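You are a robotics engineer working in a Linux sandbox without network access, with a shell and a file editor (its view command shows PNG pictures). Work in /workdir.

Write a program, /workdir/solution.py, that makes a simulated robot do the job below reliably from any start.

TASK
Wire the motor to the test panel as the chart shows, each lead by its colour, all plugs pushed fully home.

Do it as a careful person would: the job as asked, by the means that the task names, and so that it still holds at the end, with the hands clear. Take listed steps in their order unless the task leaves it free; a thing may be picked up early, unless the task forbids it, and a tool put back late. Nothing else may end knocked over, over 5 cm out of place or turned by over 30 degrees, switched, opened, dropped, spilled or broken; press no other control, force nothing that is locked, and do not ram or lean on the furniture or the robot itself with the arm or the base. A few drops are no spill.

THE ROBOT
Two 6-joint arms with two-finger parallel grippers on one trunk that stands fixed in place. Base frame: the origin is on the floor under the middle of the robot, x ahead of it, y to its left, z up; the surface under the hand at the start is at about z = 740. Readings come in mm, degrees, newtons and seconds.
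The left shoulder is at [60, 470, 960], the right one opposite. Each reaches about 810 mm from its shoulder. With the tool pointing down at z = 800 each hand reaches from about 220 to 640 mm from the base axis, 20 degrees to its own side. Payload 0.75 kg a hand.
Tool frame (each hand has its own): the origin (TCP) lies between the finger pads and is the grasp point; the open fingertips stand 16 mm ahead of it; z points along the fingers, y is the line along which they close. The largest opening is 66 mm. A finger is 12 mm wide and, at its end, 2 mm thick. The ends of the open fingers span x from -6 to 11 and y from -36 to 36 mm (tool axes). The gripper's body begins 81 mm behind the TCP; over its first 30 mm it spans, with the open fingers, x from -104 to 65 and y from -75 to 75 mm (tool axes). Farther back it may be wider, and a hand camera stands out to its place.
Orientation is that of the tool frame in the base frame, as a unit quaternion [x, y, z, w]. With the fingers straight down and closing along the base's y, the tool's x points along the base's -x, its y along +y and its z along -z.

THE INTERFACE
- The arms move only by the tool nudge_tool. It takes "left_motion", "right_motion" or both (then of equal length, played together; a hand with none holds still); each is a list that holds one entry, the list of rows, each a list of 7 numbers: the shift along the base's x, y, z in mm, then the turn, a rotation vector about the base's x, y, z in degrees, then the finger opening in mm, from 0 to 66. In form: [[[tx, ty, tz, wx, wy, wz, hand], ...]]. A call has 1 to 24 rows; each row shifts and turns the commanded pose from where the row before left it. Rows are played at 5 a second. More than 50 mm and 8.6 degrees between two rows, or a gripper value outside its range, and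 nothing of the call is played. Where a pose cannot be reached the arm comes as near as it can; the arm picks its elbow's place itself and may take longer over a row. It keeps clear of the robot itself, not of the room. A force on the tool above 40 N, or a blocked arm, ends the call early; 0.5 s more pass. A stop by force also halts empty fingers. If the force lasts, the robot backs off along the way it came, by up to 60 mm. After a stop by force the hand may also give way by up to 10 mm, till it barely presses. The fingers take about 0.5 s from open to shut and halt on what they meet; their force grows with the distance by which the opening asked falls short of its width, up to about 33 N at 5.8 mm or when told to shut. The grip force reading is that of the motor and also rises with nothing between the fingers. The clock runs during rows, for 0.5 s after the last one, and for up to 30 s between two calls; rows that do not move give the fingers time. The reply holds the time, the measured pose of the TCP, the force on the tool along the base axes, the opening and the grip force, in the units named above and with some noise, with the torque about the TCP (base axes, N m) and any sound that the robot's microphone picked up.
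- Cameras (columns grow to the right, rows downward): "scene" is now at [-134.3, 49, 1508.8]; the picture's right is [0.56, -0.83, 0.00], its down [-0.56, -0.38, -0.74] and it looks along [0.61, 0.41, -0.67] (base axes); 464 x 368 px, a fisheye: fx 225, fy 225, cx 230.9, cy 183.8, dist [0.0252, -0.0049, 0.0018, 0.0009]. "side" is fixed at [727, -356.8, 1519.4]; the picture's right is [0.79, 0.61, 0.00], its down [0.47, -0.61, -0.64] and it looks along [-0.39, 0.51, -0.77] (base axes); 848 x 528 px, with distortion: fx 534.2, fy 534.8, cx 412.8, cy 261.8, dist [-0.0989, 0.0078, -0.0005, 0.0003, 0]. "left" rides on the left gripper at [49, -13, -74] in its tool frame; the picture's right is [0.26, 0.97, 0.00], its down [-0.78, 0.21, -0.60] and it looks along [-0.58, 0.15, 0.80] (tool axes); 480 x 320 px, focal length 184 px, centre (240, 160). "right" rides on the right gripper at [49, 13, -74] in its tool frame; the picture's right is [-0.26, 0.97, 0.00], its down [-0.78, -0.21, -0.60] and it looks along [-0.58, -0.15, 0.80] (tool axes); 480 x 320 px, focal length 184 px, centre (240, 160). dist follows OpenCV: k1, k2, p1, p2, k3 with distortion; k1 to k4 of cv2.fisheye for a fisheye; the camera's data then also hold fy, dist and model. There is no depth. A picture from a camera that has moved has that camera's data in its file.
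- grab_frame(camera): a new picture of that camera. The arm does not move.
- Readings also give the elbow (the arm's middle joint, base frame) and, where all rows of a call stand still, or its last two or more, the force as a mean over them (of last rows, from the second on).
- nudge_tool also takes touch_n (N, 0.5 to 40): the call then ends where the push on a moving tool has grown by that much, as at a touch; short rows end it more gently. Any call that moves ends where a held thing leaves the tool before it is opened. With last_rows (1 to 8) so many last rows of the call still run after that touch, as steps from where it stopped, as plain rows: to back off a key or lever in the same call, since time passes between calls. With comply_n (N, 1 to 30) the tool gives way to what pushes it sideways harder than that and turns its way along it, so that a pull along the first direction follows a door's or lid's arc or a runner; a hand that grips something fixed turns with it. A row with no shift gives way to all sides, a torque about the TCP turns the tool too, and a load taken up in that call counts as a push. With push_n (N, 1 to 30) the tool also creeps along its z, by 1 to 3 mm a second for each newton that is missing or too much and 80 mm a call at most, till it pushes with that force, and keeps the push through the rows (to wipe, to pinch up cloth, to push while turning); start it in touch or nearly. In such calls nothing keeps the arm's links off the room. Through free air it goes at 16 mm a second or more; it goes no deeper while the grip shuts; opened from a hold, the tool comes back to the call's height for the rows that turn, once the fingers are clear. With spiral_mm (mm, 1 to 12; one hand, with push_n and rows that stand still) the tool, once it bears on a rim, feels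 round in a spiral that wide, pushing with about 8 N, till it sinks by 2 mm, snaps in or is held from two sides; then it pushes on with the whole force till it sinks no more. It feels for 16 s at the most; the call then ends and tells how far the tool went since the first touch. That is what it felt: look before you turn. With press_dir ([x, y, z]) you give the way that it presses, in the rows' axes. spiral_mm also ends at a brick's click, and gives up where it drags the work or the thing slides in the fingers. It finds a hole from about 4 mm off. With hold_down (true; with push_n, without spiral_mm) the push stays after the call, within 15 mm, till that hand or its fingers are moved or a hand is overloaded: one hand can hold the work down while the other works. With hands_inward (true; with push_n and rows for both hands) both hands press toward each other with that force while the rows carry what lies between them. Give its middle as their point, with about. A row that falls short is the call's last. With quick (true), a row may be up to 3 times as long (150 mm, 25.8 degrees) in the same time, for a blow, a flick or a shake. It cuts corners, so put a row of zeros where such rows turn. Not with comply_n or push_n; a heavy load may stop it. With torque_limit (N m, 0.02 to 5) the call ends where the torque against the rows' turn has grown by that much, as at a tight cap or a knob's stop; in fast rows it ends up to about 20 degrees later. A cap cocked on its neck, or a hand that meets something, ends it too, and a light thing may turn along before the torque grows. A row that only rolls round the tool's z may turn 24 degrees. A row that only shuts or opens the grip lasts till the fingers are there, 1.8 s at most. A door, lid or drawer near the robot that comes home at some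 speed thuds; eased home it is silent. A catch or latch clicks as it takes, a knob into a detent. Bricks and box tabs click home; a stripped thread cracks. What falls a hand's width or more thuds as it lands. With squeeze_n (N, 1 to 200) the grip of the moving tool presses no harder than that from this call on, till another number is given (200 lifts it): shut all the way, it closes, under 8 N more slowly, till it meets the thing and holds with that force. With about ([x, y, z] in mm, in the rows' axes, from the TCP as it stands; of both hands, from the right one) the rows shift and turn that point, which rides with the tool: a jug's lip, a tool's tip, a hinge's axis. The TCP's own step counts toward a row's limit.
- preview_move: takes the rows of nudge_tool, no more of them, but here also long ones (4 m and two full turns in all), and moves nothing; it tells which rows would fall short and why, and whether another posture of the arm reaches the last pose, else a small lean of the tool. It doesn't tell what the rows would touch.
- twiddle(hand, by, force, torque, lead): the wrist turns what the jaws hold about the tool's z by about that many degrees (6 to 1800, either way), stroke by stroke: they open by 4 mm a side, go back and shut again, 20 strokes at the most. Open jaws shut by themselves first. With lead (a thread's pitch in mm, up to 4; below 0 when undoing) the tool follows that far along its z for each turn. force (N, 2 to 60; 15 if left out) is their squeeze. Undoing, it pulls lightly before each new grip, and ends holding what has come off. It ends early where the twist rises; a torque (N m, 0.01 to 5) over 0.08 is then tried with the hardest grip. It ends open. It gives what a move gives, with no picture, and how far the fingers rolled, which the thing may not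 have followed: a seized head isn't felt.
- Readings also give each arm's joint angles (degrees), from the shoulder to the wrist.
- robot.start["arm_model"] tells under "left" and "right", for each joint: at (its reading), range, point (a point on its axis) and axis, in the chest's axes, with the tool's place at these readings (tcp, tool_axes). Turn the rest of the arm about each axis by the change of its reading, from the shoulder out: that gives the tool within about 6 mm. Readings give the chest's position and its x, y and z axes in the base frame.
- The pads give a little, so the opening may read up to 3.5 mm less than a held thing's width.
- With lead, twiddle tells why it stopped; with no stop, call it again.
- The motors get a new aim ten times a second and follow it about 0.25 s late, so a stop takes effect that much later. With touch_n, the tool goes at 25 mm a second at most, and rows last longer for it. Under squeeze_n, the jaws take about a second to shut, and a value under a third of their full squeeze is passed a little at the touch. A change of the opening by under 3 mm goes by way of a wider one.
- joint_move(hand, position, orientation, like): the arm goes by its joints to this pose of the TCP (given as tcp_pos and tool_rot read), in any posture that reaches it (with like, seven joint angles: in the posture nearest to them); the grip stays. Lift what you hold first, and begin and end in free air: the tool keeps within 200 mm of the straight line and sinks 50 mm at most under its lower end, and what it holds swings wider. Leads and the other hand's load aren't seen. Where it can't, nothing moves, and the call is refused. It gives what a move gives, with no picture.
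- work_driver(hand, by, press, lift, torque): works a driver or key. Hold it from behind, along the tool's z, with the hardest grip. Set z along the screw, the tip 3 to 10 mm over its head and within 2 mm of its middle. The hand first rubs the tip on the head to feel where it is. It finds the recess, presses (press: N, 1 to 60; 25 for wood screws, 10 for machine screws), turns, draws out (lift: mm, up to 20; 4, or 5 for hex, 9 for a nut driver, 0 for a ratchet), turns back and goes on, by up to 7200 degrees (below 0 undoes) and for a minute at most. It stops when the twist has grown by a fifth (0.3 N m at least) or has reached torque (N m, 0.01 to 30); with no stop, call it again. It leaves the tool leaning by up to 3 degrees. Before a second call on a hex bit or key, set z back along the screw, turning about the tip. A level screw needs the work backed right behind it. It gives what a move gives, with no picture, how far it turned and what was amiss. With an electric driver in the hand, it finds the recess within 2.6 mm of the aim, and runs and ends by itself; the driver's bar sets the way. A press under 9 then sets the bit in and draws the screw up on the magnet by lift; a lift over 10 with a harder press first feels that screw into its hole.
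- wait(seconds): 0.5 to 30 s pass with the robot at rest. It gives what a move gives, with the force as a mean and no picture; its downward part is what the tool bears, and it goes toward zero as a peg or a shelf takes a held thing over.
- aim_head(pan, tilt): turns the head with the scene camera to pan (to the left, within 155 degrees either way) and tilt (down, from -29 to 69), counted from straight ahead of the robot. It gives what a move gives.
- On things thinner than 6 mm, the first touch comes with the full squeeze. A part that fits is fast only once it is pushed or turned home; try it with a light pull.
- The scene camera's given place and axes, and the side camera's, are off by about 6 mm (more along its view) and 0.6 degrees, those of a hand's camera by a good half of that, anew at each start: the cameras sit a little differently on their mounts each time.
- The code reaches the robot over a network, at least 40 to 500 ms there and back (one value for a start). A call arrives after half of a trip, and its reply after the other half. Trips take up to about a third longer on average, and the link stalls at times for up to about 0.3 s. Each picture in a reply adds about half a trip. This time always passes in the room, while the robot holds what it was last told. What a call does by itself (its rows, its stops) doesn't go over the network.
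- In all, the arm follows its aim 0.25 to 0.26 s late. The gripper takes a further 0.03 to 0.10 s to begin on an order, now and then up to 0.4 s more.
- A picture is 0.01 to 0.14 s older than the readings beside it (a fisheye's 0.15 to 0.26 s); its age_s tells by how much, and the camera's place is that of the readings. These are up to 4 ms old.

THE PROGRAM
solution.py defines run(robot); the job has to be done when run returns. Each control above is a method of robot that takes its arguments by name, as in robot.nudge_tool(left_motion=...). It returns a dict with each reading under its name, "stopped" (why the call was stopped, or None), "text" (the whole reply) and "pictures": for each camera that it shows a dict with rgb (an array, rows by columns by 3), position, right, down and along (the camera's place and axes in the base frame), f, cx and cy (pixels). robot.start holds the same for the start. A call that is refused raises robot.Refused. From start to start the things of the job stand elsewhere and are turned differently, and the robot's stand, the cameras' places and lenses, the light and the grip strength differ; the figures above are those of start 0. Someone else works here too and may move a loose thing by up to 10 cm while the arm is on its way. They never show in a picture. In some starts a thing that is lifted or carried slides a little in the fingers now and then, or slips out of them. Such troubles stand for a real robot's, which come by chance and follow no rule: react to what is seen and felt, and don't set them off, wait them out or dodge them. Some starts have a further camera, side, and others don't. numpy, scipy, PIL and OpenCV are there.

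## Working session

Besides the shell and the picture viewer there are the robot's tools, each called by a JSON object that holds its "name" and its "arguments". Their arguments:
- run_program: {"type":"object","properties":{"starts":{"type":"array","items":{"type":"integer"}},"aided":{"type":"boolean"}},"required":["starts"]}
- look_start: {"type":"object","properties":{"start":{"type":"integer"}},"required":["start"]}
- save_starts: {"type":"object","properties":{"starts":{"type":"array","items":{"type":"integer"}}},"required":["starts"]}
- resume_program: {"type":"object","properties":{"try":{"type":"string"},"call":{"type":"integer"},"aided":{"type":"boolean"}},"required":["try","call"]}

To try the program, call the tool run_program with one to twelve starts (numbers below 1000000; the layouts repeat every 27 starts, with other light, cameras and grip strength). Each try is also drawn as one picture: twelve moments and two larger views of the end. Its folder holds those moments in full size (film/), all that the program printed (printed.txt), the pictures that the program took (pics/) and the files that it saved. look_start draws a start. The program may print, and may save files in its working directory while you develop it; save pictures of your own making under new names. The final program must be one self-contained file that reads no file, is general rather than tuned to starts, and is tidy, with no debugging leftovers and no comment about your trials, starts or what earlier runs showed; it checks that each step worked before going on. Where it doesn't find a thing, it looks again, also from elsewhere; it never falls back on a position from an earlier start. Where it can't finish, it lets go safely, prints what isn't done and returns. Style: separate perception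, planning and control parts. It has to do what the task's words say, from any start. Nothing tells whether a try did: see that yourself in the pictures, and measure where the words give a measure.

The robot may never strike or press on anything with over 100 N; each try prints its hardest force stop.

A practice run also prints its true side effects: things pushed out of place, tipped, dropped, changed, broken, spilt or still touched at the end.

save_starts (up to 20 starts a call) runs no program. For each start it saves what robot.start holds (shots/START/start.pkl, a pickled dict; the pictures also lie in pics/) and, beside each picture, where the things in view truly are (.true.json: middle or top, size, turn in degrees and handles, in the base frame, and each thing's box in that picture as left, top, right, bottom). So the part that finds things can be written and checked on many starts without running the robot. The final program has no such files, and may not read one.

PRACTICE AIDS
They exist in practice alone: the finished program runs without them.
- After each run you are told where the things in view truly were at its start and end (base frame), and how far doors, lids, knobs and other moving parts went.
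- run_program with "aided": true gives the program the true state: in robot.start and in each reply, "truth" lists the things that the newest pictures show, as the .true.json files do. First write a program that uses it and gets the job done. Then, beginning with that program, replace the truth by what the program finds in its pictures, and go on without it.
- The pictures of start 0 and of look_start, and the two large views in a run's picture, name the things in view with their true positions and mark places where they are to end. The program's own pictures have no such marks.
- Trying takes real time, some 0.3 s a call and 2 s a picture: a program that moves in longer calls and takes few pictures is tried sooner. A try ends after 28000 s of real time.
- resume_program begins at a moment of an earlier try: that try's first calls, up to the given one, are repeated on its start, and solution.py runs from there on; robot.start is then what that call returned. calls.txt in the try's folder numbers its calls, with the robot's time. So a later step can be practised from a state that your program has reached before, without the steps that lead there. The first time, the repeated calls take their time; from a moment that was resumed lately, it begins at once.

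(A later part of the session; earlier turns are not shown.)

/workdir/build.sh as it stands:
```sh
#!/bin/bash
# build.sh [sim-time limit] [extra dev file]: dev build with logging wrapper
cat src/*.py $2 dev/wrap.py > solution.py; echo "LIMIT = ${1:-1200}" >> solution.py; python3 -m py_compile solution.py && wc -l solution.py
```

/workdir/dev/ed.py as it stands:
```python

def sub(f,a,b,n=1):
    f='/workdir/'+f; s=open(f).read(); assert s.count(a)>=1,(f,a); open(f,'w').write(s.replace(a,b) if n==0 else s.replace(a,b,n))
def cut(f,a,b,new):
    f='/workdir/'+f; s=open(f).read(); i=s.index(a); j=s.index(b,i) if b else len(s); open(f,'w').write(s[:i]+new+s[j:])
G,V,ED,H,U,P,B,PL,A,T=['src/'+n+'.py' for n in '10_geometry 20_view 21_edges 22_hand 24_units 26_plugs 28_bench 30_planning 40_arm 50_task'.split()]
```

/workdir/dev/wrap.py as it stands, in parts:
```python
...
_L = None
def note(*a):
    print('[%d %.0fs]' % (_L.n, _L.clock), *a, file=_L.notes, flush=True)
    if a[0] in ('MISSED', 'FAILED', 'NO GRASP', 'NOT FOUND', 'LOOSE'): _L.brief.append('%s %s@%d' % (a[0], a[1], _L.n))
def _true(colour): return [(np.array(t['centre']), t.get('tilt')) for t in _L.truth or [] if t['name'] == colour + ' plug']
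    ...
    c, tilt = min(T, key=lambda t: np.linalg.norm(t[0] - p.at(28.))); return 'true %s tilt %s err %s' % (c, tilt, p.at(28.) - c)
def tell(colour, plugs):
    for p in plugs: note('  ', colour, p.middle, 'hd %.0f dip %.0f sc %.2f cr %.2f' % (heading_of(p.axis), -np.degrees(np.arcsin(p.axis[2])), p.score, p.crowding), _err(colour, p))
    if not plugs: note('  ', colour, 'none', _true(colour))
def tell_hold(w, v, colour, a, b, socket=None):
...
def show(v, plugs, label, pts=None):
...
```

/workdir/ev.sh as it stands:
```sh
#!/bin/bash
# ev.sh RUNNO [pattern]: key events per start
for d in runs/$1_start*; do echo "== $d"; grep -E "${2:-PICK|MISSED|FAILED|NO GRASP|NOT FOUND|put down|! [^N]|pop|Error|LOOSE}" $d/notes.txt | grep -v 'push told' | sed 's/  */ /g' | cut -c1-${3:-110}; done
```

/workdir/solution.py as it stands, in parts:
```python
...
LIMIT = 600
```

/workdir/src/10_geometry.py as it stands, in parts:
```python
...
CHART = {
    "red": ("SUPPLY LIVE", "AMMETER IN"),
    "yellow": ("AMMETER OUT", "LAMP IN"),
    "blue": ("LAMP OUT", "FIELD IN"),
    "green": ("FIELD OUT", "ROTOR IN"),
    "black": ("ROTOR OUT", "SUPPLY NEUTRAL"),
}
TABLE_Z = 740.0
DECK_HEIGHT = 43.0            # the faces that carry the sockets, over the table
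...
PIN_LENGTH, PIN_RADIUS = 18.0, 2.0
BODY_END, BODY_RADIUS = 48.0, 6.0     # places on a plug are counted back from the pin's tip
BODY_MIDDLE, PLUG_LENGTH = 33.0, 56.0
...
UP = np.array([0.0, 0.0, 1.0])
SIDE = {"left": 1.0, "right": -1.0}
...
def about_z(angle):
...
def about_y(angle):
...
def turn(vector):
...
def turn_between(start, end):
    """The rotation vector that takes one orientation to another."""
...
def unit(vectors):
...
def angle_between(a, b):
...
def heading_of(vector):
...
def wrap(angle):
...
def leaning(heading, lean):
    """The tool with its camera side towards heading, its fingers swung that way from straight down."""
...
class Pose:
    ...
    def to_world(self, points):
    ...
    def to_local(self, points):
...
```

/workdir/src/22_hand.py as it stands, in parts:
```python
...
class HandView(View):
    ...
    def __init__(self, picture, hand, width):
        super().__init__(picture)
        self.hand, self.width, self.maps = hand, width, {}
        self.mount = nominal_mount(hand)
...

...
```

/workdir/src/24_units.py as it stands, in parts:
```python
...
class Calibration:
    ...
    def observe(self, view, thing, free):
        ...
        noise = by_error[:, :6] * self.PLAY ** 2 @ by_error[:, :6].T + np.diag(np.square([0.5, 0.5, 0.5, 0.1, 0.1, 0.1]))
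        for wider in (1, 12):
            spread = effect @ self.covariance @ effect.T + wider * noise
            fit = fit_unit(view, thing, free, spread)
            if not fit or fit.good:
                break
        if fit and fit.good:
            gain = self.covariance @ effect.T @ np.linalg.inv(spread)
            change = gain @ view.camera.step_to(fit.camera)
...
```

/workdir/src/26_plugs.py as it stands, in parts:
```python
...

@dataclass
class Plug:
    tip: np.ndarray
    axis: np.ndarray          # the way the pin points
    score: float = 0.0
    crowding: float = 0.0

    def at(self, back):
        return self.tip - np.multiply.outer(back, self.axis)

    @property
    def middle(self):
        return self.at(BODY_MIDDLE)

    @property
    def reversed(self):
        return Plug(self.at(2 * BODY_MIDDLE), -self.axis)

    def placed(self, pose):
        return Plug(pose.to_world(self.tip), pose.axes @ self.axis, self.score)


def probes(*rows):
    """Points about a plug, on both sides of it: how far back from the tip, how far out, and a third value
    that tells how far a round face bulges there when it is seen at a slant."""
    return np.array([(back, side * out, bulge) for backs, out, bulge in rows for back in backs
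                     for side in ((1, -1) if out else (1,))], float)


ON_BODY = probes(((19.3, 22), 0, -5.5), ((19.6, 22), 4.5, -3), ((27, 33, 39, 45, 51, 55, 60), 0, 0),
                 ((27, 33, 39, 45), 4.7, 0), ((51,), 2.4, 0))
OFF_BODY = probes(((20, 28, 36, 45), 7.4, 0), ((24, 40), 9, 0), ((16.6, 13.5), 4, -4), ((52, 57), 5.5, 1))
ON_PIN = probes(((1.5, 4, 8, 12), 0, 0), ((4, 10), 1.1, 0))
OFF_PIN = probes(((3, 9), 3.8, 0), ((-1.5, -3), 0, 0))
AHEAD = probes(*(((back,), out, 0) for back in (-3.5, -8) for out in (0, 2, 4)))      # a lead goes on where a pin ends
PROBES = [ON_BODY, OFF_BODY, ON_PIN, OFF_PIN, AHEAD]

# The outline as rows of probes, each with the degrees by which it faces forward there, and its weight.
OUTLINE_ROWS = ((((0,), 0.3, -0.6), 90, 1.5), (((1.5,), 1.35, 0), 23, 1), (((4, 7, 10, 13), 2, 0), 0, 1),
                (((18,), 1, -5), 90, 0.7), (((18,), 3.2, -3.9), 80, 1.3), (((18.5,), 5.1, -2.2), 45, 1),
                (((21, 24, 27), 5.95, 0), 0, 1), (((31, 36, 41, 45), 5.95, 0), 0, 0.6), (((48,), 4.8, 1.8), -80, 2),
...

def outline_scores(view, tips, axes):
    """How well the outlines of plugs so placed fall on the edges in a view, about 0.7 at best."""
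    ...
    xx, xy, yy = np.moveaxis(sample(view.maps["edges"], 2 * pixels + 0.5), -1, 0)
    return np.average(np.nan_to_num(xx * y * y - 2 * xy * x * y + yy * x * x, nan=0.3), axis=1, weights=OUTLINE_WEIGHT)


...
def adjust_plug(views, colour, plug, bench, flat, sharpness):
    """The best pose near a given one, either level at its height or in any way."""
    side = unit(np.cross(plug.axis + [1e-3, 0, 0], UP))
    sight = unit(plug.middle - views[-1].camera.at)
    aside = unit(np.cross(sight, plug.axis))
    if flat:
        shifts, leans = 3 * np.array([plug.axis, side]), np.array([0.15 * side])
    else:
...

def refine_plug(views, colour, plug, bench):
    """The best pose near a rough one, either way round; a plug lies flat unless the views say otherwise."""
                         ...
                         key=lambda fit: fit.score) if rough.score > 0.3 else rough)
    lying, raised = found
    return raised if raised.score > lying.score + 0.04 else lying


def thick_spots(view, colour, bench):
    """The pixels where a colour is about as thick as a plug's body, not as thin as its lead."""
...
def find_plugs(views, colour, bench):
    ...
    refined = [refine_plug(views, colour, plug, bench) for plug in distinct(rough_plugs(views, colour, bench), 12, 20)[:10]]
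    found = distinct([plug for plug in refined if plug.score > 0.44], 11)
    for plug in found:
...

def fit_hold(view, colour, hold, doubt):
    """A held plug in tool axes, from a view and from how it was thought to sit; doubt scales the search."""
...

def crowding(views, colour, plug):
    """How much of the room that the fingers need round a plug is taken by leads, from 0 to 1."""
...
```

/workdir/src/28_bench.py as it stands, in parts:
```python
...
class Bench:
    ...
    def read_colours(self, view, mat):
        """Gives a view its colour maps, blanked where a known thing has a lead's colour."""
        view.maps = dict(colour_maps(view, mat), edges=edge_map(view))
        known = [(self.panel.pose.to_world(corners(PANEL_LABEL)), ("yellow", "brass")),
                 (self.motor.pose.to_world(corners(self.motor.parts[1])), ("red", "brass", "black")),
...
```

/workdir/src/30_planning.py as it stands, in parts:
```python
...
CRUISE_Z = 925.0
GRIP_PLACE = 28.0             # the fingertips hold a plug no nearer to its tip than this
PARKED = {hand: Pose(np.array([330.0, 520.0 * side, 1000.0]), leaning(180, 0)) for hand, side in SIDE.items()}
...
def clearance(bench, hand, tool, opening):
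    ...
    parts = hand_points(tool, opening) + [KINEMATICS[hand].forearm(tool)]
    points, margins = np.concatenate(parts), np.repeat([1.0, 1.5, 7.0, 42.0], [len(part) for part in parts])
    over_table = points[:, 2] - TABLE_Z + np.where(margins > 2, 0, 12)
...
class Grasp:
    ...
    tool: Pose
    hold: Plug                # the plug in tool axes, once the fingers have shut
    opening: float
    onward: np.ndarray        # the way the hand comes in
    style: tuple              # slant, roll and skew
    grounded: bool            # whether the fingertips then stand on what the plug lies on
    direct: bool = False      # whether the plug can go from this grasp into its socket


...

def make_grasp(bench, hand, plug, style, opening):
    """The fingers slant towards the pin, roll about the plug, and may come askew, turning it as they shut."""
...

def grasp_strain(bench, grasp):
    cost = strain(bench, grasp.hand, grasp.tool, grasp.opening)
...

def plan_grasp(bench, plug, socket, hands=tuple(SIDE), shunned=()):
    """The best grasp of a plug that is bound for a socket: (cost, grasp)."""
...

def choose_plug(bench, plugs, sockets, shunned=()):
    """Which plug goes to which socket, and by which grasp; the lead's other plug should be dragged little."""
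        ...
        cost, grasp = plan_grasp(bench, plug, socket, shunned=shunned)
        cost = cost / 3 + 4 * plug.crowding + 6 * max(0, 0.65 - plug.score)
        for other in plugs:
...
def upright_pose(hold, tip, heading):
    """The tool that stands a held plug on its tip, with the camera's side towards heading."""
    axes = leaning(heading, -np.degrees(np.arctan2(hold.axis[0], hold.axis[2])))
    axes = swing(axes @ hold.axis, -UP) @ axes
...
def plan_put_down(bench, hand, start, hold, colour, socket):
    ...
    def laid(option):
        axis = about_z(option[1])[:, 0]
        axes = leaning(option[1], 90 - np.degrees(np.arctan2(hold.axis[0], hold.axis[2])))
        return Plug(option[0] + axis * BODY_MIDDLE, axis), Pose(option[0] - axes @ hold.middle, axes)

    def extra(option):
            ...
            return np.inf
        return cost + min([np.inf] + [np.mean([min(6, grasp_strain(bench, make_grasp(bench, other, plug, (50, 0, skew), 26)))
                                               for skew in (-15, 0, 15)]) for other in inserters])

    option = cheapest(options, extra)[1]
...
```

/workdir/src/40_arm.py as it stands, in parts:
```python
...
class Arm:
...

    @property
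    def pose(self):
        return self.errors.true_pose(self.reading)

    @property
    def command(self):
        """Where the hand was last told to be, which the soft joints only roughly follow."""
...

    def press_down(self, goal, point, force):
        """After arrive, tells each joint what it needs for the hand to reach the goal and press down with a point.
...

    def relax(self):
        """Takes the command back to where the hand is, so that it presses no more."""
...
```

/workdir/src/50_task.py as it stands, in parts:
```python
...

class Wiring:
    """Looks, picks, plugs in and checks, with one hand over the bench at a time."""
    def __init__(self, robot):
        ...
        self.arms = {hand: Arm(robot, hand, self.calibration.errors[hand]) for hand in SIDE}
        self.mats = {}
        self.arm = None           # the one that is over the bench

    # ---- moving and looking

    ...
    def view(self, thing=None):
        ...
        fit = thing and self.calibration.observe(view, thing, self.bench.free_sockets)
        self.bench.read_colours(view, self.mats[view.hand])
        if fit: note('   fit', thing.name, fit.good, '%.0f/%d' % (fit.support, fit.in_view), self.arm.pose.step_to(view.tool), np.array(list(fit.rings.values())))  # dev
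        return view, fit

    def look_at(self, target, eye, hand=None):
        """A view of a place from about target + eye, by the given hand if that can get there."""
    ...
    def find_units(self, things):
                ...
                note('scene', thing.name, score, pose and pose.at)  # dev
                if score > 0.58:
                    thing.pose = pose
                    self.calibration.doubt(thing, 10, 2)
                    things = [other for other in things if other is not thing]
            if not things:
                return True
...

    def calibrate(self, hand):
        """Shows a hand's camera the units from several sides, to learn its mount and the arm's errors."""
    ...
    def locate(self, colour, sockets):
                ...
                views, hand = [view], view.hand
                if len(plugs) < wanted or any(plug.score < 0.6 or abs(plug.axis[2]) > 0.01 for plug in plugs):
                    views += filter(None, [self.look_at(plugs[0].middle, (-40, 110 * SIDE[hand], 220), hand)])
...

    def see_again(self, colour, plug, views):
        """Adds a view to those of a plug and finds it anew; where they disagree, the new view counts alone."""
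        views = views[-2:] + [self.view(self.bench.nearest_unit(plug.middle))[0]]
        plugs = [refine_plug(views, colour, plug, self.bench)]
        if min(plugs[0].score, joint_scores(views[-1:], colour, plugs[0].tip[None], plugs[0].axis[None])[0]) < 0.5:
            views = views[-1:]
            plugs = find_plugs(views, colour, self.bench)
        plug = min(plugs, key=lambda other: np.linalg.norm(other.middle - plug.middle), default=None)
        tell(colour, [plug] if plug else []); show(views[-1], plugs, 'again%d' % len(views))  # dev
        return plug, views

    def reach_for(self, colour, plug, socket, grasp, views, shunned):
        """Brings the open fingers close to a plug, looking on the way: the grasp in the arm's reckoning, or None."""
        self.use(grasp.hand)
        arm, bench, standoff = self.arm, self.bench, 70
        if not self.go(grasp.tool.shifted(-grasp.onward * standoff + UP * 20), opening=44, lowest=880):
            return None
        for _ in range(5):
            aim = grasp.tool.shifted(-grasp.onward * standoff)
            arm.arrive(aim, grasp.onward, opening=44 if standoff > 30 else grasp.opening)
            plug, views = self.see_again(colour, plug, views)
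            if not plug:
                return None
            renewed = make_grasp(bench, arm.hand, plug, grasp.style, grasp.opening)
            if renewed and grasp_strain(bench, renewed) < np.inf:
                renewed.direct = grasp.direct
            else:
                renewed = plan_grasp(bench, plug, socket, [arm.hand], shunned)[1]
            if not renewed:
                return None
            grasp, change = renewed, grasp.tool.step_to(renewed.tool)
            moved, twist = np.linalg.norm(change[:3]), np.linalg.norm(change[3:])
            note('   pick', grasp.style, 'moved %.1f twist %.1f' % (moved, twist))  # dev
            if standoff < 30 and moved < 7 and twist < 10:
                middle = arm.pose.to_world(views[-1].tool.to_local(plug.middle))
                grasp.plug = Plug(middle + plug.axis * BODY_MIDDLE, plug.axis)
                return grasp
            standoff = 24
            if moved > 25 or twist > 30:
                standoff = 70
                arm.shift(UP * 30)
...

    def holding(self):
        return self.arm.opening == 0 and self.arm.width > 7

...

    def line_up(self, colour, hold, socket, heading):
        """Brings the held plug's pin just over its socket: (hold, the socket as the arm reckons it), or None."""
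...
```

View /workdir/tmp/a.png

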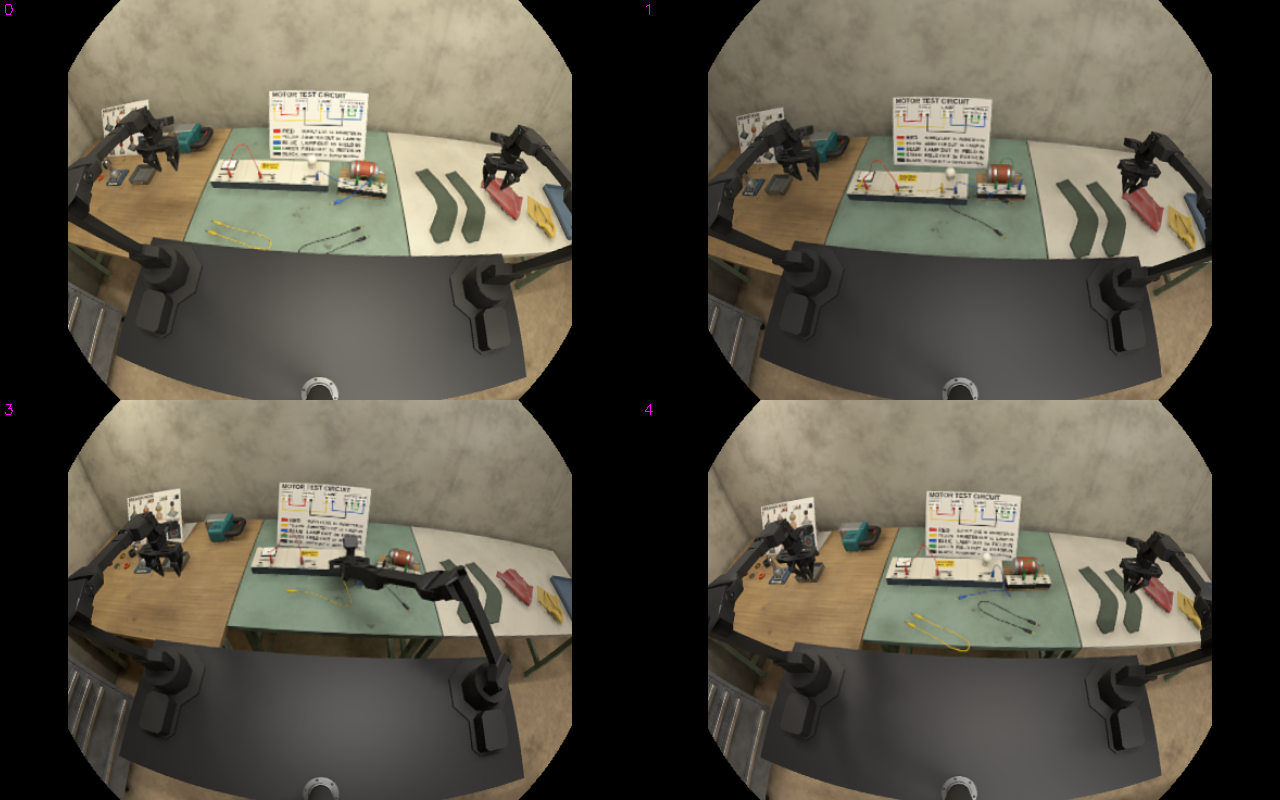

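```bash
cd /workdir && mkdir -p bak/s013 && cp src/* bak/s013/ && cat > tmp/e1.py <<'E'
exec(open('/workdir/dev/ed.py').read())
# ---------------- perception
sub(P,"""    score: float = 0.0
    crowding: float = 0.0
""","""    score: float = 0.0
    buried: float = 0.0       # the share of its body that other leads cross
    room: tuple = (20, 20)    # how far from its axis the next lead lies, to its right and to its left
""")
sub(P,"""    @property
    def reversed(self):""","""    @property
    def right(self):
        return unit(np.cross(self.axis, UP if abs(self.axis[2]) < 0.97 else [-1.0, 0.0, 0.0]))

    @property
    def reversed(self):""")
sub(P,"""def outline_scores(view, tips, axes):""","""def outline_scores(view, tips, axes, weights=OUTLINE_WEIGHT):""")
sub(P,"axis=1, weights=OUTLINE_WEIGHT)","axis=1, weights=weights)")
sub(P,"""    side = unit(np.cross(plug.axis + [1e-3, 0, 0], UP))
    sight = unit(plug.middle - views[-1].camera.at)""","""    sight = unit(plug.middle - views[-1].camera.at)""")
sub(P,"3 * np.array([plug.axis, side]), np.array([0.15 * side])","3 * np.array([plug.axis, plug.right]), np.array([0.15 * plug.right])")
sub(P,"""    lying, raised = found
    return raised if raised.score > lying.score + 0.04 else lying
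""","""    lying, raised = found
    plug = raised if raised.score > lying.score + 0.04 else lying
    plug.buried, plug.room = surroundings(views[-1], colour, plug)
    return plug
""")
sub(P,"def refine_plug(",'''def surroundings(view, colour, plug):
    """How much of a plug's body other leads cross, and the room that leads leave on either side of it."""
    along, outs = plug.at(np.arange(24.0, 47, 2)), np.arange(8.5, 20)

    def leads(points, names):
        return np.max([np.nan_to_num(sample(view.maps[name], view.project(points))) for name in names], axis=0)
    taken = [(leads(along + side * plug.right * outs[:, None, None], CHART) > 0.6).sum(axis=1) > 2 for side in (1, -1)]
    return (leads(along, [name for name in CHART if name != colour]).mean(),
            tuple(min(outs[hit], default=20) for hit in taken))


def refine_plug(''')
cut(P,"""    found = distinct([plug for plug in refined if plug.score > 0.44], 11)""","def fit_hold",'''    eye, found = views[-1].camera.at, []
    seated = [bench.home(name) for name in CHART[colour] if name in bench.seated]
    for plug in distinct(refined, 11):
        sight = unit(plug.middle - eye)
        if plug.score > 0.44 and all(np.linalg.norm(np.cross(other.middle - eye, sight)) > 9 for other in found + seated):
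            found.append(plug)
    return found


''')
cut(P,"def crowding(",None,'''def fit_standing(view, colour, mouth):
    """A plug that stands in a socket, at whatever depth and lean."""
    spread = np.array([5, 0.06, 0.06, 0.7, 0.7])

    def model(trials):
        axes = unit(trials[:, 1:3] @ np.eye(2, 3) - UP)
        return mouth + trials[:, 3:] @ np.eye(2, 3) + axes * np.clip(PIN_LENGTH - 3 + trials[:, :1], 3, PIN_LENGTH + 2), axes

    def match(trials):
        tips, axes = model(trials)
        on, off = (np.nan_to_num(sample(view.colours[colour], probe_pixels(view, tips, axes, group)), nan=0.4).mean(axis=1)
                   for group in (ON_BODY, OFF_BODY))
        return 0.45 * (on - off) + 0.55 * outline_scores(view, tips, axes, OUTLINE_WEIGHT * (OUTLINE[:, 0] >= PIN_LENGTH))

    found, _ = optimise(lambda trials: match(trials) - 0.004 * ((trials / spread)[:, 1:] ** 2).sum(axis=1),
                        1.5 * spread, rounds=10, count=320)
    return Plug(*(part[0] for part in model(found[None])), match(found[None])[0])
''')
sub(H,"self.hand, self.width, self.maps = hand, width, {}","self.hand, self.width, self.colours, self.maps = hand, width, {}, {}")
sub(B,'''        """Gives a view its colour maps, blanked where a known thing has a lead's colour."""
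        view.maps = dict(colour_maps(view, mat), edges=edge_map(view))
''','''        """Gives a view its colours, and as its maps the same with blanks where a known thing has a lead's colour."""
        view.colours = colour_maps(view, mat)
        view.maps = {name: image.copy() for name, image in view.colours.items()} | {"edges": edge_map(view)}
''')
sub(U,"""        for wider in (1, 12):
            spread = effect @ self.covariance @ effect.T + wider * noise
            fit = fit_unit(view, thing, free, spread)
            if not fit or fit.good:
                break
        if fit and fit.good:
""","""        before = self.covariance.copy()
        for wider, shift in ((1, 0.5), (10, 0.5), (1, 10))[:3 if thing.name == "motor" else 2]:
            if thing.name == "motor":
                self.doubt(thing, shift, shift / 2)
            spread = effect @ self.covariance @ effect.T + wider * noise
            fit = fit_unit(view, thing, free, spread)
            if not fit or fit.good:
                break
        if not (fit and fit.good):
            self.covariance = before
        else:
""")
# ---------------- planning
cut(PL,"def make_grasp(","def grasp_strain",'''def make_grasp(bench, hand, plug, style, jaws):
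    """The fingers slant towards the pin, roll about the plug, and may come askew, turning it as they shut.

    jaws tells how far from the plug's axis each open finger stands.
    """
    slant, roll, skew = style
    closing = turn(plug.axis * roll) @ plug.right
    over = np.cross(closing, plug.axis)
    axes = turn(over * skew) @ np.array([over, closing, plug.axis]).T @ about_y(-slant)
    for depth in np.arange(7.0, 1.4, -0.5):
        hold = make_hold(slant, depth)
        hold.tip[1] = (jaws[1] - jaws[0]) / 2
        tool = Pose(plug.middle - axes @ hold.middle, axes)
        tips = np.concatenate([hand_points(tool, opening)[0] for opening in (10, sum(jaws))])
        height = tips[:8, 2].min() - bench.ground(plug.middle)
        if height > 0.45 and room_round(bench, tips).min() > 0.3:
            onward = unit(-UP + axes[:, 1] * axes[2, 1] + axes[:, 2] * abs(plug.axis[2]) * 1.5)
            return Grasp(hand, plug, tool, hold, jaws, onward, style, height < 1.2)
    return None


''')
sub(PL,"""    hold: Plug                # the plug in tool axes, once the fingers have shut
    opening: float
""","""    hold: Plug                # the plug in tool axes
    jaws: tuple
""")
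sub(PL,"""    direct: bool = False      # whether the plug can go from this grasp into its socket
""","""
    @property
    def opening(self):
        return sum(self.jaws)
""")
sub(PL,"np.repeat([1.0, 1.5, 7.0, 42.0]","np.repeat([0.0, 0.5, 6.0, 42.0]")
cut(PL,"def plan_grasp(","def choose_plug",'''def plan_grasp(bench, plug, socket, hands=tuple(SIDE), shunned=(), like=None):
    """The best grasp of a plug that is bound for a socket, close to the pose like if one is given: (cost, grasp)."""
    options, lying = [], plug.middle[2] - bench.ground(plug.middle) < BODY_RADIUS + 5
    rolls = (0, 12, -12, 22, -22, 30, -30) if lying else range(-90, 91, 15)
    for hand, slant in itertools.product(hands, (34, 42, 50, 56, 62, 75, 90, 105, 120, 140)):
        inserting = plan_insertion(bench, hand, make_hold(slant), socket)[0] if slant < 65 else np.inf
        handling = min(abs(slant - 50) / 7 + inserting, 8 + abs(slant - 80) / 40)
        for roll, skew, jaws in itertools.product(rolls, (0, 12, -12, 24, -24), JAWS):
            cost = handling + (roll / (17 if lying else 70)) ** 2 + (skew / 18) ** 2
            cost += JAWS[jaws] + np.maximum(np.add(jaws, 3) - plug.room, 0).sum() / 2
            options.append((cost + 2 * shunned.count((hand, (slant, roll, skew))), (hand, plug, (slant, roll, skew), jaws)))

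    def extra(option):
        grasp = make_grasp(bench, *option)
        if not grasp:
            return np.inf
        return grasp_strain(bench, grasp) + (np.linalg.norm(turn_between(like.axes, grasp.tool.axes)) / 8 if like else 0)

    cost, option = cheapest(options, extra)
    return cost, option and make_grasp(bench, *option)


''')
sub(PL,"GRIP_PLACE = 28.0 ","JAWS = {(12, 12): 0.0, (9, 9): 0.8, (12, 6): 1.2, (6, 12): 1.2}        # ways to stand the open fingers, and their costs\nGRIP_PLACE = 28.0 ")
sub(PL,"4 * plug.crowding + 6 * max(0, 0.65 - plug.score)","6 * plug.buried + 15 * max(0, 0.52 - plug.score)")
sub(PL,"""        return Plug(option[0] + axis * BODY_MIDDLE, axis), Pose(option[0] - axes @ hold.middle, axes)
""","""        tool = Pose(option[0] - axes @ hold.middle, axes)
        sunk = TABLE_Z - np.concatenate(hand_points(tool, 12)[:2])[:, 2].min()
        return Plug(option[0] + axis * BODY_MIDDLE, axis), tool.shifted(UP * max(0, sunk))
""")
sub(PL,"axes = leaning(option[1], 90 - np.degrees(np.arctan2(hold.axis[0], hold.axis[2])))","axes = leaning(option[1], np.clip(90 - slant_of(hold), -45, 45))")
sub(PL,"axes = leaning(heading, -np.degrees(np.arctan2(hold.axis[0], hold.axis[2])))","axes = leaning(heading, -slant_of(hold))")
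sub(PL,"def make_grasp(",'''def slant_of(hold):
    return np.degrees(np.arctan2(hold.axis[0], hold.axis[2]))


def make_grasp(''')
sub(PL,"""        return cost + min([np.inf] + [np.mean([min(6, grasp_strain(bench, make_grasp(bench, other, plug, (50, 0, skew), 26)))
                                               for skew in (-15, 0, 15)]) for other in inserters])
""","""        return cost + min((np.mean([min(6, grasp_strain(bench, make_grasp(bench, other, plug, (50, 0, skew), (13, 13))))
                                    for skew in (-15, 0, 15)]) for other in inserters), default=0)
""")
# ---------------- arm
cut(A,"    def press_down(","    def relax",'''    def ease(self, goal, point, force=0.0):
        """After arrive, a short move that ends with a point of the tool pressing down with a force.

        Each joint is told its angle at the goal, what its friction takes if it has to turn, and its share of the force.
        """
        joints = self.kinematics.joints(goal)
        urge = np.clip((joints - self.kinematics.joints(self.pose)) / 0.22, -1, 1)
        drops = [goal.to_world(point)[2] - self.kinematics.pose(joints + nudge).to_world(point)[2] for nudge in np.eye(6)]
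        aim = self.kinematics.pose(joints + FRICTION * urge + force * np.degrees(drops) / 1000 / STIFFNESS)
        return self.play(self.kinematics.path(self.command, aim, 3.0))

''')
open('/workdir/src/42_insertion.py','w').write('''

@dataclass
class Insertion:
    """A held plug that has been lined up with a socket, whose mouth is given as the arm reckons it."""
    arm: Arm
    hold: Plug
    mouth: np.ndarray
    heading: float

    def __post_init__(self):
        self.idle, self.heard = self.arm.force[2], len(self.arm.sounds)

    @property
    def offset(self):
        """Of the pin's tip from the mouth: towards the heading, across it, and up."""
        return (self.arm.pose.to_world(self.hold.tip) - self.mouth) @ about_z(self.heading)

    @property
    def depth(self):
        return -self.offset[2]

    @property
    def snapped(self):
        return self.arm.sounds[self.heard:][-1:] == ["snap"]

    def move(self, aside, depth, force=0.0):
        tip = self.mouth + about_z(self.heading) @ [*aside, -depth]
        free = self.arm.ease(upright_pose(self.hold, tip, self.heading), self.hold.tip, force)
        note('   move', np.array([*aside, depth, force]), 'at', self.offset, 'F', self.arm.force @ about_z(self.heading), true_near(self.mouth))  # dev
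        return free

    def enter(self, aside):
        """Lowers the pin lightly onto the socket; true if it slides in."""
        if not self.move(aside, -4):
            return False
        self.idle = (self.idle + self.arm.force[2]) / 2
        aside = aside - 0.4 * (self.offset[:2] - aside)
        return all(self.move(aside, depth, force) and self.depth > least
                   for depth, force, least in ((3, 0, -3), (6, 1, 2.2), (10, 2, 5.5)))

    def seat(self):
        """Pushes the plug on, harder step by step and always in line, and rocks it if it binds; true once it snaps."""
        rocking, bias = [(1.5, 0), (-1.5, 0), (0, 1.5), (0, -1.5), (0, 0)], np.zeros(2)
        deepest = min(PIN_LENGTH + 7, (self.hold.tip @ self.hold.axis - (FINGER_TIP @ self.hold.axis).max()) - 1)
        for _ in range(16):
            if self.snapped or not rocking or self.depth > deepest:
                break
            pressure = max(0.0, self.arm.force[2] - self.idle)
            bias = np.clip(bias - 0.4 * self.offset[:2], -3, 3)
            if not self.move(bias + (rocking.pop() if pressure > 15 else 0), self.depth + 2.5, min(pressure + 3, 22)):
                break
        self.arm.relax()
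        return self.snapped
''')
# ---------------- task
sub(T,"""        self.mats = {}
""","""        self.mats = {}
        self.lost = []            # units that were not where they were thought to be
        self.unsure = set()       # sockets whose plugs may not be home
""")
sub(T,"""        self.bench.read_colours(view, self.mats[view.hand])
        if fit: note""","""        if fit and (fit.good or fit.in_view > 60):
            self.lost = [other for other in self.lost if other is not thing] + [thing] * (not fit.good)
        self.bench.read_colours(view, self.mats[view.hand])
        if fit: note""")
sub(T,"""                if score > 0.58:
                    thing.pose = pose
                    self.calibration.doubt(thing, 10, 2)
""","""                if score > 0.58:
                    if not thing.pose or np.abs(thing.pose.step_to(pose) / [22, 22, 1, 1, 1, 6]).max() > 1:
                        thing.pose = pose
                        self.calibration.doubt(thing, 10, 2)
""")
sub(T,"    def calibrate(self, hand):",'''    def find_motor_again(self):
        """If the motor was missed, it may have been moved."""
        motor = self.bench.motor
        if any(thing is motor for thing in self.lost):
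            note('REFIND', 'motor')  # dev
            self.find_units([motor])
            self.look_at(motor.pose.at, (-120, 0, 220))

    def calibrate(self, hand):''')
sub(T,"plug.score < 0.6 or abs","plug.score < 0.52 or abs")
cut(T,"    def see_again(","    def holding",'''    def see_again(self, colour, plug, views):
        """Adds a view to those of a plug and finds it anew; where they disagree, the new view counts alone."""
        views[:] = views[-2:] + [self.view(self.bench.nearest_unit(plug.middle))[0]]
        plugs = [refine_plug(views, colour, plug, self.bench)]
        if plugs[0].score < 0.48:
            del views[:-1]
            plugs = find_plugs(views, colour, self.bench)
        plug = min(plugs, key=lambda other: np.linalg.norm(other.middle - plug.middle), default=None)
        tell(colour, [plug] if plug else []); show(views[-1], plugs, 'again%d' % len(views))  # dev
        return plug

    def reach_for(self, grasp, socket, see, shunned=()):
        """Brings the open fingers close to a plug, which see finds anew on the way.

        Gives the grasp as the arm reckons it, or None.
        """
        self.use(grasp.hand)
        arm, standoff = self.arm, 70
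        if not self.go(grasp.tool.shifted(-grasp.onward * standoff + UP * 20), opening=44, lowest=880):
            return None
        for _ in range(5):
            aim = grasp.tool.shifted(-grasp.onward * standoff)
            arm.arrive(aim, grasp.onward, opening=44 if standoff > 30 else 26)
            plug = see(grasp.plug)
            renewed = plug and plan_grasp(self.bench, plug, socket, [arm.hand], shunned, grasp.tool)[1]
            if not renewed:
                return None
            grasp, change = renewed, grasp.tool.step_to(renewed.tool)
            moved, twist = np.linalg.norm(change[:3]), np.linalg.norm(change[3:])
            note('   pick', grasp.style, grasp.jaws, 'moved %.1f twist %.1f' % (moved, twist))  # dev
            if standoff < 30 and moved < 7 and twist < 9:
                grasp.plug = Plug(self.reckoned(plug.middle) + plug.axis * BODY_MIDDLE, plug.axis)
                return grasp
            standoff = 24
            if moved > 25 or twist > 30:
                standoff = 70
                arm.shift(UP * 30)
                self.go(grasp.tool.shifted(-grasp.onward * standoff + UP * 20), lowest=830)
        return None

    def shut_on(self, grasp):
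        """Shuts the fingers on the plug that they have reached for; gives how it should then sit in them."""
        arm, plug = self.arm, grasp.plug
        arm.opening = grasp.opening
        arm.trim(grasp.hold.middle, plug.middle - grasp.onward * 20, grasp.onward, 1.5)
        ahead = (plug.middle - arm.pose.to_world(grasp.hold.middle)) @ grasp.onward
        went = arm.feel_along(grasp.onward, ahead, 7 if grasp.grounded else 1)
        short = ahead - went if grasp.grounded and went and abs(ahead - went) < 5 else 0
        note('   down', plug.middle - arm.pose.to_world(grasp.hold.middle), 'F', arm.force)  # dev
        if went is not None:
            arm.relax()
        if not arm.grip(0):
            arm.grip(0)
        held = plug.placed(arm.pose.shifted(grasp.onward * short).inverse())
        axis = unit(held.axis * [1, 0, 1])
        note('   shut', arm.width, 'F', arm.force, 'middle', held.middle)  # dev
        return Plug(held.middle * [1, 0, 1] + axis * BODY_MIDDLE, axis)

    def pick(self, colour, grasp):
        """Takes and lifts the plug that the fingers have reached for; gives how it sits in them, or None."""
        arm, hold = self.arm, self.shut_on(grasp)
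        if not self.holding():
            arm.grip(grasp.opening)
        arm.shift(-grasp.onward * 38, step=10)
        if self.holding():
            return self.see_hold(colour, hold)[0]
        arm.shift(UP * 30, opening=30)
        return None

    def see_hold(self, colour, hold, socket=None):
        """How a held plug sits now, and where the arm reckons a socket's mouth to be, if that can be told."""
        view, fit = self.view(socket and self.bench.unit_of(socket))
        seen = max((fit_hold(view, colour, hold, doubt) for doubt in (0.7, 3.0)),
                   key=lambda found: found.score - 0.005 * np.linalg.norm(found.tip - hold.tip))
        tell_hold(self, view, colour, hold, seen, socket)  # dev
        return seen, self.reckoned(self.bench.socket(socket)) if fit and fit.good else None

''')
sub(T,"self.arm.opening == 0 and self.arm.width > 7","self.arm.opening == 0 and 7 < self.arm.width < 17")
sub(T,"""        return view, fit

""",'''        self.last_view = view
        return view, fit

    def reckoned(self, point):
        """Where the arm reckons a point to be that its last view showed."""
        return self.arm.pose.to_world(self.last_view.tool.to_local(point))

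''')
sub(T,"        self.arm = None           # the one that is over the bench\n","        self.arm = None           # the one that is over the bench\n        self.last_view = None\n")
cut(T,"    def line_up(",None,'''    def line_up(self, colour, hold, socket):
        """Brings a held plug upright over its socket: (how it sits now, the insertion or None)."""
        arm, mouth, height = self.arm, self.bench.socket(socket), 13
        for _ in range(4):
            heading = plan_insertion(self.bench, arm.hand, hold, socket, arm.pose)[1]
            if heading is None or not self.holding():
                break
            arm.arrive(upright_pose(hold, mouth + UP * height, heading), -UP)
            hold, seen = self.see_hold(colour, hold, socket)
            if hold.score < LEAST_HOLD_SCORE or not self.holding():
                break
            if seen is None:
                height += 10
                continue
            mouth, height, insertion = seen, 11, Insertion(arm, hold, seen, heading)
            note('   miss', insertion.offset, 'tilt %.1f' % angle_between(hold.placed(arm.pose).axis, -UP))  # dev
            if np.linalg.norm(insertion.offset - UP * 12) < 6 and angle_between(hold.placed(arm.pose).axis, -UP) < 4:
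                return hold, insertion
        return hold, None

    def let_go(self):
        self.arm.grip(22)
        self.arm.shift(-self.arm.command.axes[:, 2] * 55, step=14)

    def see_standing(self, colour, socket, view=None):
        """The plug that stands in a socket, or None; what is known of the bench follows suit."""
        view = view or self.view(self.bench.unit_of(socket))[0]
        plug = fit_standing(view, colour, self.bench.socket(socket))
        note('   standing', socket, 'rise %.1f' % (plug.tip - self.bench.home(socket).tip)[2], 'tilt %.0f sc %.2f' % (angle_between(plug.axis, -UP), plug.score), true_near(self.bench.socket(socket))); show(view, [plug], 'stand ' + socket)  # dev
        if plug.score > LEAST_STANDING_SCORE:
            self.bench.seated[socket] = colour
            return plug
        self.bench.seated.pop(socket, None)
        self.unsure.discard(socket)
        return None

    def insert(self, colour, hold, socket):
        """Carries a held plug to its socket and pushes it in; true if it is left standing there."""
        arm, bench = self.arm, self.bench
        heading = plan_insertion(bench, arm.hand, hold, socket, arm.pose)[1]
        note('insert', socket, heading)  # dev
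        if heading is not None and hold.score > LEAST_HOLD_SCORE:
            hover = upright_pose(hold, bench.socket(socket) + UP * 34, heading)
            self.go(hover, lowest=hover.at[2], step=30)
            for aside in SEARCH:
                hold, insertion = self.line_up(colour, hold, socket)
                if not insertion:
                    break
                if insertion.enter(aside):
                    insertion.seat()
                    self.let_go()
                    note('PUSHED', arm.hand, colour, socket, insertion.snapped)  # dev
                    bench.seated[socket] = colour
                    if insertion.snapped: self.see_standing(colour, socket); bench.seated[socket] = colour  # dev
                    if not insertion.snapped:
                        self.unsure.add(socket)
                        self.press_home(colour, socket)
                    return socket in bench.seated
                note('RIM', colour, socket)  # dev
                insertion.move(aside, -8)
        if self.holding():
            self.put_down(colour, hold, socket)
        else:
            arm.shift(UP * 30, opening=30)
        return False

    def press_home(self, colour, socket):
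        """Takes a plug that stands in its socket anew, free of strain, and pushes it on."""
        for _ in range(2):
            plug = self.see_standing(colour, socket)
            note('PRESS', colour, socket)  # dev
            grasp = plug and plan_grasp(self.bench, plug, socket)[1]
            grasp = grasp and self.reach_for(grasp, socket, lambda _: self.see_standing(colour, socket))
            if not grasp:
                return
            mouth = self.reckoned(self.bench.socket(socket))
            insertion = Insertion(self.arm, self.shut_on(grasp), mouth, heading_of(np.cross(UP, self.arm.pose.axes[:, 1])))
            if self.holding():
                insertion.seat()
            self.let_go()
            if insertion.snapped:
                self.unsure.discard(socket)
                return

    def connect(self, colour, sockets):
        """Gets a loose plug of a colour into one of the sockets."""
        shunned = []
        for _ in range(5):
            self.find_motor_again()
            plugs, views = self.locate(colour, sockets)
            choice = choose_plug(self.bench, plugs, sockets, shunned)
            if not choice:
                note('NO GRASP' if plugs else 'NOT FOUND', colour)  # dev
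                return
            plug, socket, planned = choice
            note('PICK', colour, socket, planned.hand, planned.style, planned.jaws, plug.middle)  # dev
            grasp = self.reach_for(planned, socket, lambda last: self.see_again(colour, last, views), shunned)
            hold = grasp and self.pick(colour, grasp)
            if not hold:
                shunned.append((planned.hand, planned.style))
                note('MISSED', colour)  # dev
                continue
            self.bench.loose[colour] = [other for other in plugs if other is not plug]
            if self.insert(colour, hold, socket):
                note('HOME', colour, socket)  # dev
                return
            note('FAILED', colour, socket)  # dev

    def inspect(self):
        """Looks at every socket, and pushes on the plugs that stand proud."""
        bench = self.bench
        for thing in bench.units:
            names = list(thing.sockets)
            for pair in zip(names[::2], names[1::2]):
                middle = np.mean([bench.socket(name) for name in pair], axis=0)
                view = self.look_at(middle + UP * 5, thing.pose.axes @ [-125, 0, 115], self.arm and self.arm.hand)
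                for name in pair if view else ():
                    plug = self.see_standing(COLOUR_OF[name], name, view)
                    if plug and (name in self.unsure or plug.tip[2] > bench.home(name).tip[2] + 4):
                        self.press_home(COLOUR_OF[name], name)

    def run(self):
        if not self.survey():
            print("Not done: the panel or the motor could not be found.")
            return
        for _ in range(2):
            for colour, sockets in WIRING_ORDER:
                free = [name for name in sockets if name not in self.bench.seated]
                if _L.clock > LIMIT: break  # dev
                if free:
                    self.connect(colour, free)
            self.inspect()
            if _L.clock > LIMIT: break  # dev
            if not self.bench.free_sockets and not self.unsure:
                break
        self.park()
        print("free:", self.bench.free_sockets, self.unsure)


def run(robot):
    Wiring(robot).run()
''')
sub(T,"class Wiring:","""LEAST_HOLD_SCORE, LEAST_STANDING_SCORE = 0.47, 0.33
SEARCH = np.array([(0, 0), (0, 0), (2, 0), (-2, 0), (0, 2), (0, -2), (4, 0), (-4, 0)], float)      # where a pin tries for its hole


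class Wiring:""")
sub(G,"TABLE_Z = 740.0","COLOUR_OF = {socket: colour for colour, sockets in CHART.items() for socket in sockets}\nTABLE_Z = 740.0")
sub('dev/wrap.py',"sc %.2f cr %.2f' % (heading_of(p.axis), -np.degrees(np.arcsin(p.axis[2])), p.score, p.crowding)","sc %.2f bu %.2f room %d %d' % (heading_of(p.axis), -np.degrees(np.arcsin(p.axis[2])), p.score, p.buried, *p.room)")
sub('dev/wrap.py',"def tell(colour","""def true_near(p):
    T = [t for t in _L.truth or [] if 'plug' in t['name']]
    if not T: return ''
    t = min(T, key=lambda t: np.linalg.norm(t['centre'] - p - UP * 20)); return 'true %s %s' % (np.array(t['centre']), t.get('tilt'))
def tell(colour""")
sub('dev/wrap.py',"'NOT FOUND', 'LOOSE')","'NOT FOUND', 'PRESS', 'REFIND')")
sub('ev.sh',"Error|LOOSE","Error|PRESS|RIM|REFIND")
E
python3 tmp/e1.py && ./build.sh 1300 && python3 --version
```

```text
1899 solution.py
Python 3.13.15
```

```bash
cd /workdir && time timeout 550 python3 dev/smoke.py 012_start1 150 2>&1 | tail -20; tail -40 tmp/smoke/notes.txt | cut -c1-170 | sed 's/  */ /g'
```

```text
free: ['AMMETER OUT', 'AMMETER IN', 'SUPPLY NEUTRAL', 'LAMP IN', 'LAMP OUT', 'ROTOR OUT', 'FIELD OUT', 'FIELD IN'] set()
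['FAILED red@53', 'FAILED red@76', 'FAILED red@100', 'FAILED red@124', 'FAILED red@148'] wall 71 cpu 71
[129 158s] red [416.5 427.9 762.7] hd 121 dip -30 sc 0.55 bu 0.00 room 8 8 true [420. 434. 748.] tilt 77 err [-5.7 -2.4 17.2]
[129 158s] pick (90, -45, -12) (9, 9) moved 12.0 twist 20.1
[130 160s] arrive [-0.9 -0.1 -0.5 -0.1 0.1 -0.1]
[131 160s] fit panel True 46/82 [-0.4 -0.1 -0.2 0.1 0. -0. ] [0.7]
[131 160s] red [422.4 429.3 748.5] hd 100 dip 13 sc 0.71 bu 0.00 room 8 8 true [420. 434. 748.] tilt 77 err [ 1.5 0.1 -0.6]
[131 160s] pick (50, -22, -24) (9, 9) moved 10.7 twist 11.9
[132 163s] arrive [-0.2 -0.1 0. -0.1 0.1 0.1]
[133 163s] fit panel True 46/82 [-0.4 -0.1 -0.2 0.1 0. -0. ] [0.7]
[133 163s] red [422.7 429.2 748.2] hd 101 dip 12 sc 0.80 bu 0.00 room 8 8 true [420. 434. 748.] tilt 77 err [ 1.8 0. -0.8]
[133 163s] pick (50, -22, -24) (9, 9) moved 0.3 twist 0.7
[134 164s] trim was [ 4.8 -2.3 -2.7] now [-2.1 2.5 -1. ] False
[135 165s] trim was [-2.1 2.5 -1. ] now [-1.2 0.6 1.1] False
[136 166s] feel 17.6 of 18.6: behind -0.0 [ 0. 0.1 -0.3]
[137 167s] feel 20.1 of 18.6: behind -0.0 [ 0. 0.1 -0.3]
[138 168s] feel 22.6 of 18.6: behind -0.0 [ 0. 0.1 -0.3]
[139 169s] feel 25.1 of 18.6: behind -0.0 [ 0. 0.1 -0.3]
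[139 169s] down [-3.4 0.1 5.6] F [ 0. 0.1 -0.3]
[140 170s] shut 10.4 F [ 0. 0.1 -0.3] middle [ 7.3 -0.7 8.2]
[142 171s] hold w 10.4 tip [34.5 -2.7 30. ] slant 50.5->51.4 along 1.9 across -0.5 sc 0.21 true [420. 434. 748.] tilt 77 err [-13.4 2.3 26.5]
[142 171s] insert AMMETER IN 189.77247538753502
[142 171s] put down (array([365. , 460. , 751.4]), np.float64(90.53594832237106))
[144 175s] arrive [ 0.2 -1.4 0.5 0.1 -0.2 -0.3]
[145 177s] feel 15.4 of 16.4: behind -0.0 [ 0. 0.1 -0.3]
[146 178s] feel 17.9 of 16.4: behind -0.0 [ 0. 0.1 -0.3]
[148 180s] FAILED red AMMETER IN
[150 183s] fit panel True 78/129 [-0.1 -0.2 0.5 -0. 0.1 0. ] [0.7 0. ]
[150 183s] standing AMMETER OUT rise -1.8 tilt 7 sc 0.23 true [460. 405. 795.] 1
[150 183s] standing AMMETER IN rise -2.0 tilt 1 sc 0.07 true [460. 405. 795.] 1
[152 185s] fit panel True 110/202 [-0.5 1.1 0.7 0.1 0.1 0.3] [0.4 0.7 0.6 0.5]
[152 185s] standing SUPPLY LIVE rise -1.9 tilt 6 sc 0.73 true [460. 275. 795.] 0
[152 185s] standing SUPPLY NEUTRAL rise -1.8 tilt 8 sc 0.32 true [460. 275. 795.] 0
[154 188s] fit panel True 55/91 [-0.7 0.1 0.1 0. -0.1 0.2] [0.7]
[154 188s] standing LAMP IN rise -2.0 tilt 3 sc 0.17 true [367. 135. 746.] 89
[154 188s] standing LAMP OUT rise -2.0 tilt 3 sc 0.13 true [367. 135. 746.] 89
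[156 192s] fit motor True 65/109 [-0. 0.2 -0.5 0.1 0.1 0. ] [0.6 0.6 0.5]
[156 192s] standing ROTOR OUT rise -2.0 tilt 3 sc 0.33 true [ 491. -103. 795.] 0
[156 192s] standing ROTOR IN rise -1.9 tilt 6 sc 0.56 true [ 491. -103. 795.] 0
[158 195s] fit motor True 71/99 [-0.5 0.1 -0.3 0. 0.2 0.1] [0.6 0.6]
[158 195s] standing FIELD OUT rise 12.9 tilt 4 sc 0.10 true [ 492. -153. 795.] 1
[158 195s] standing FIELD IN rise -1.9 tilt 6 sc 0.28 true [ 492. -153. 795.] 1
real	1m12.329s
user	1m10.249s
sys	0m0.485s
```

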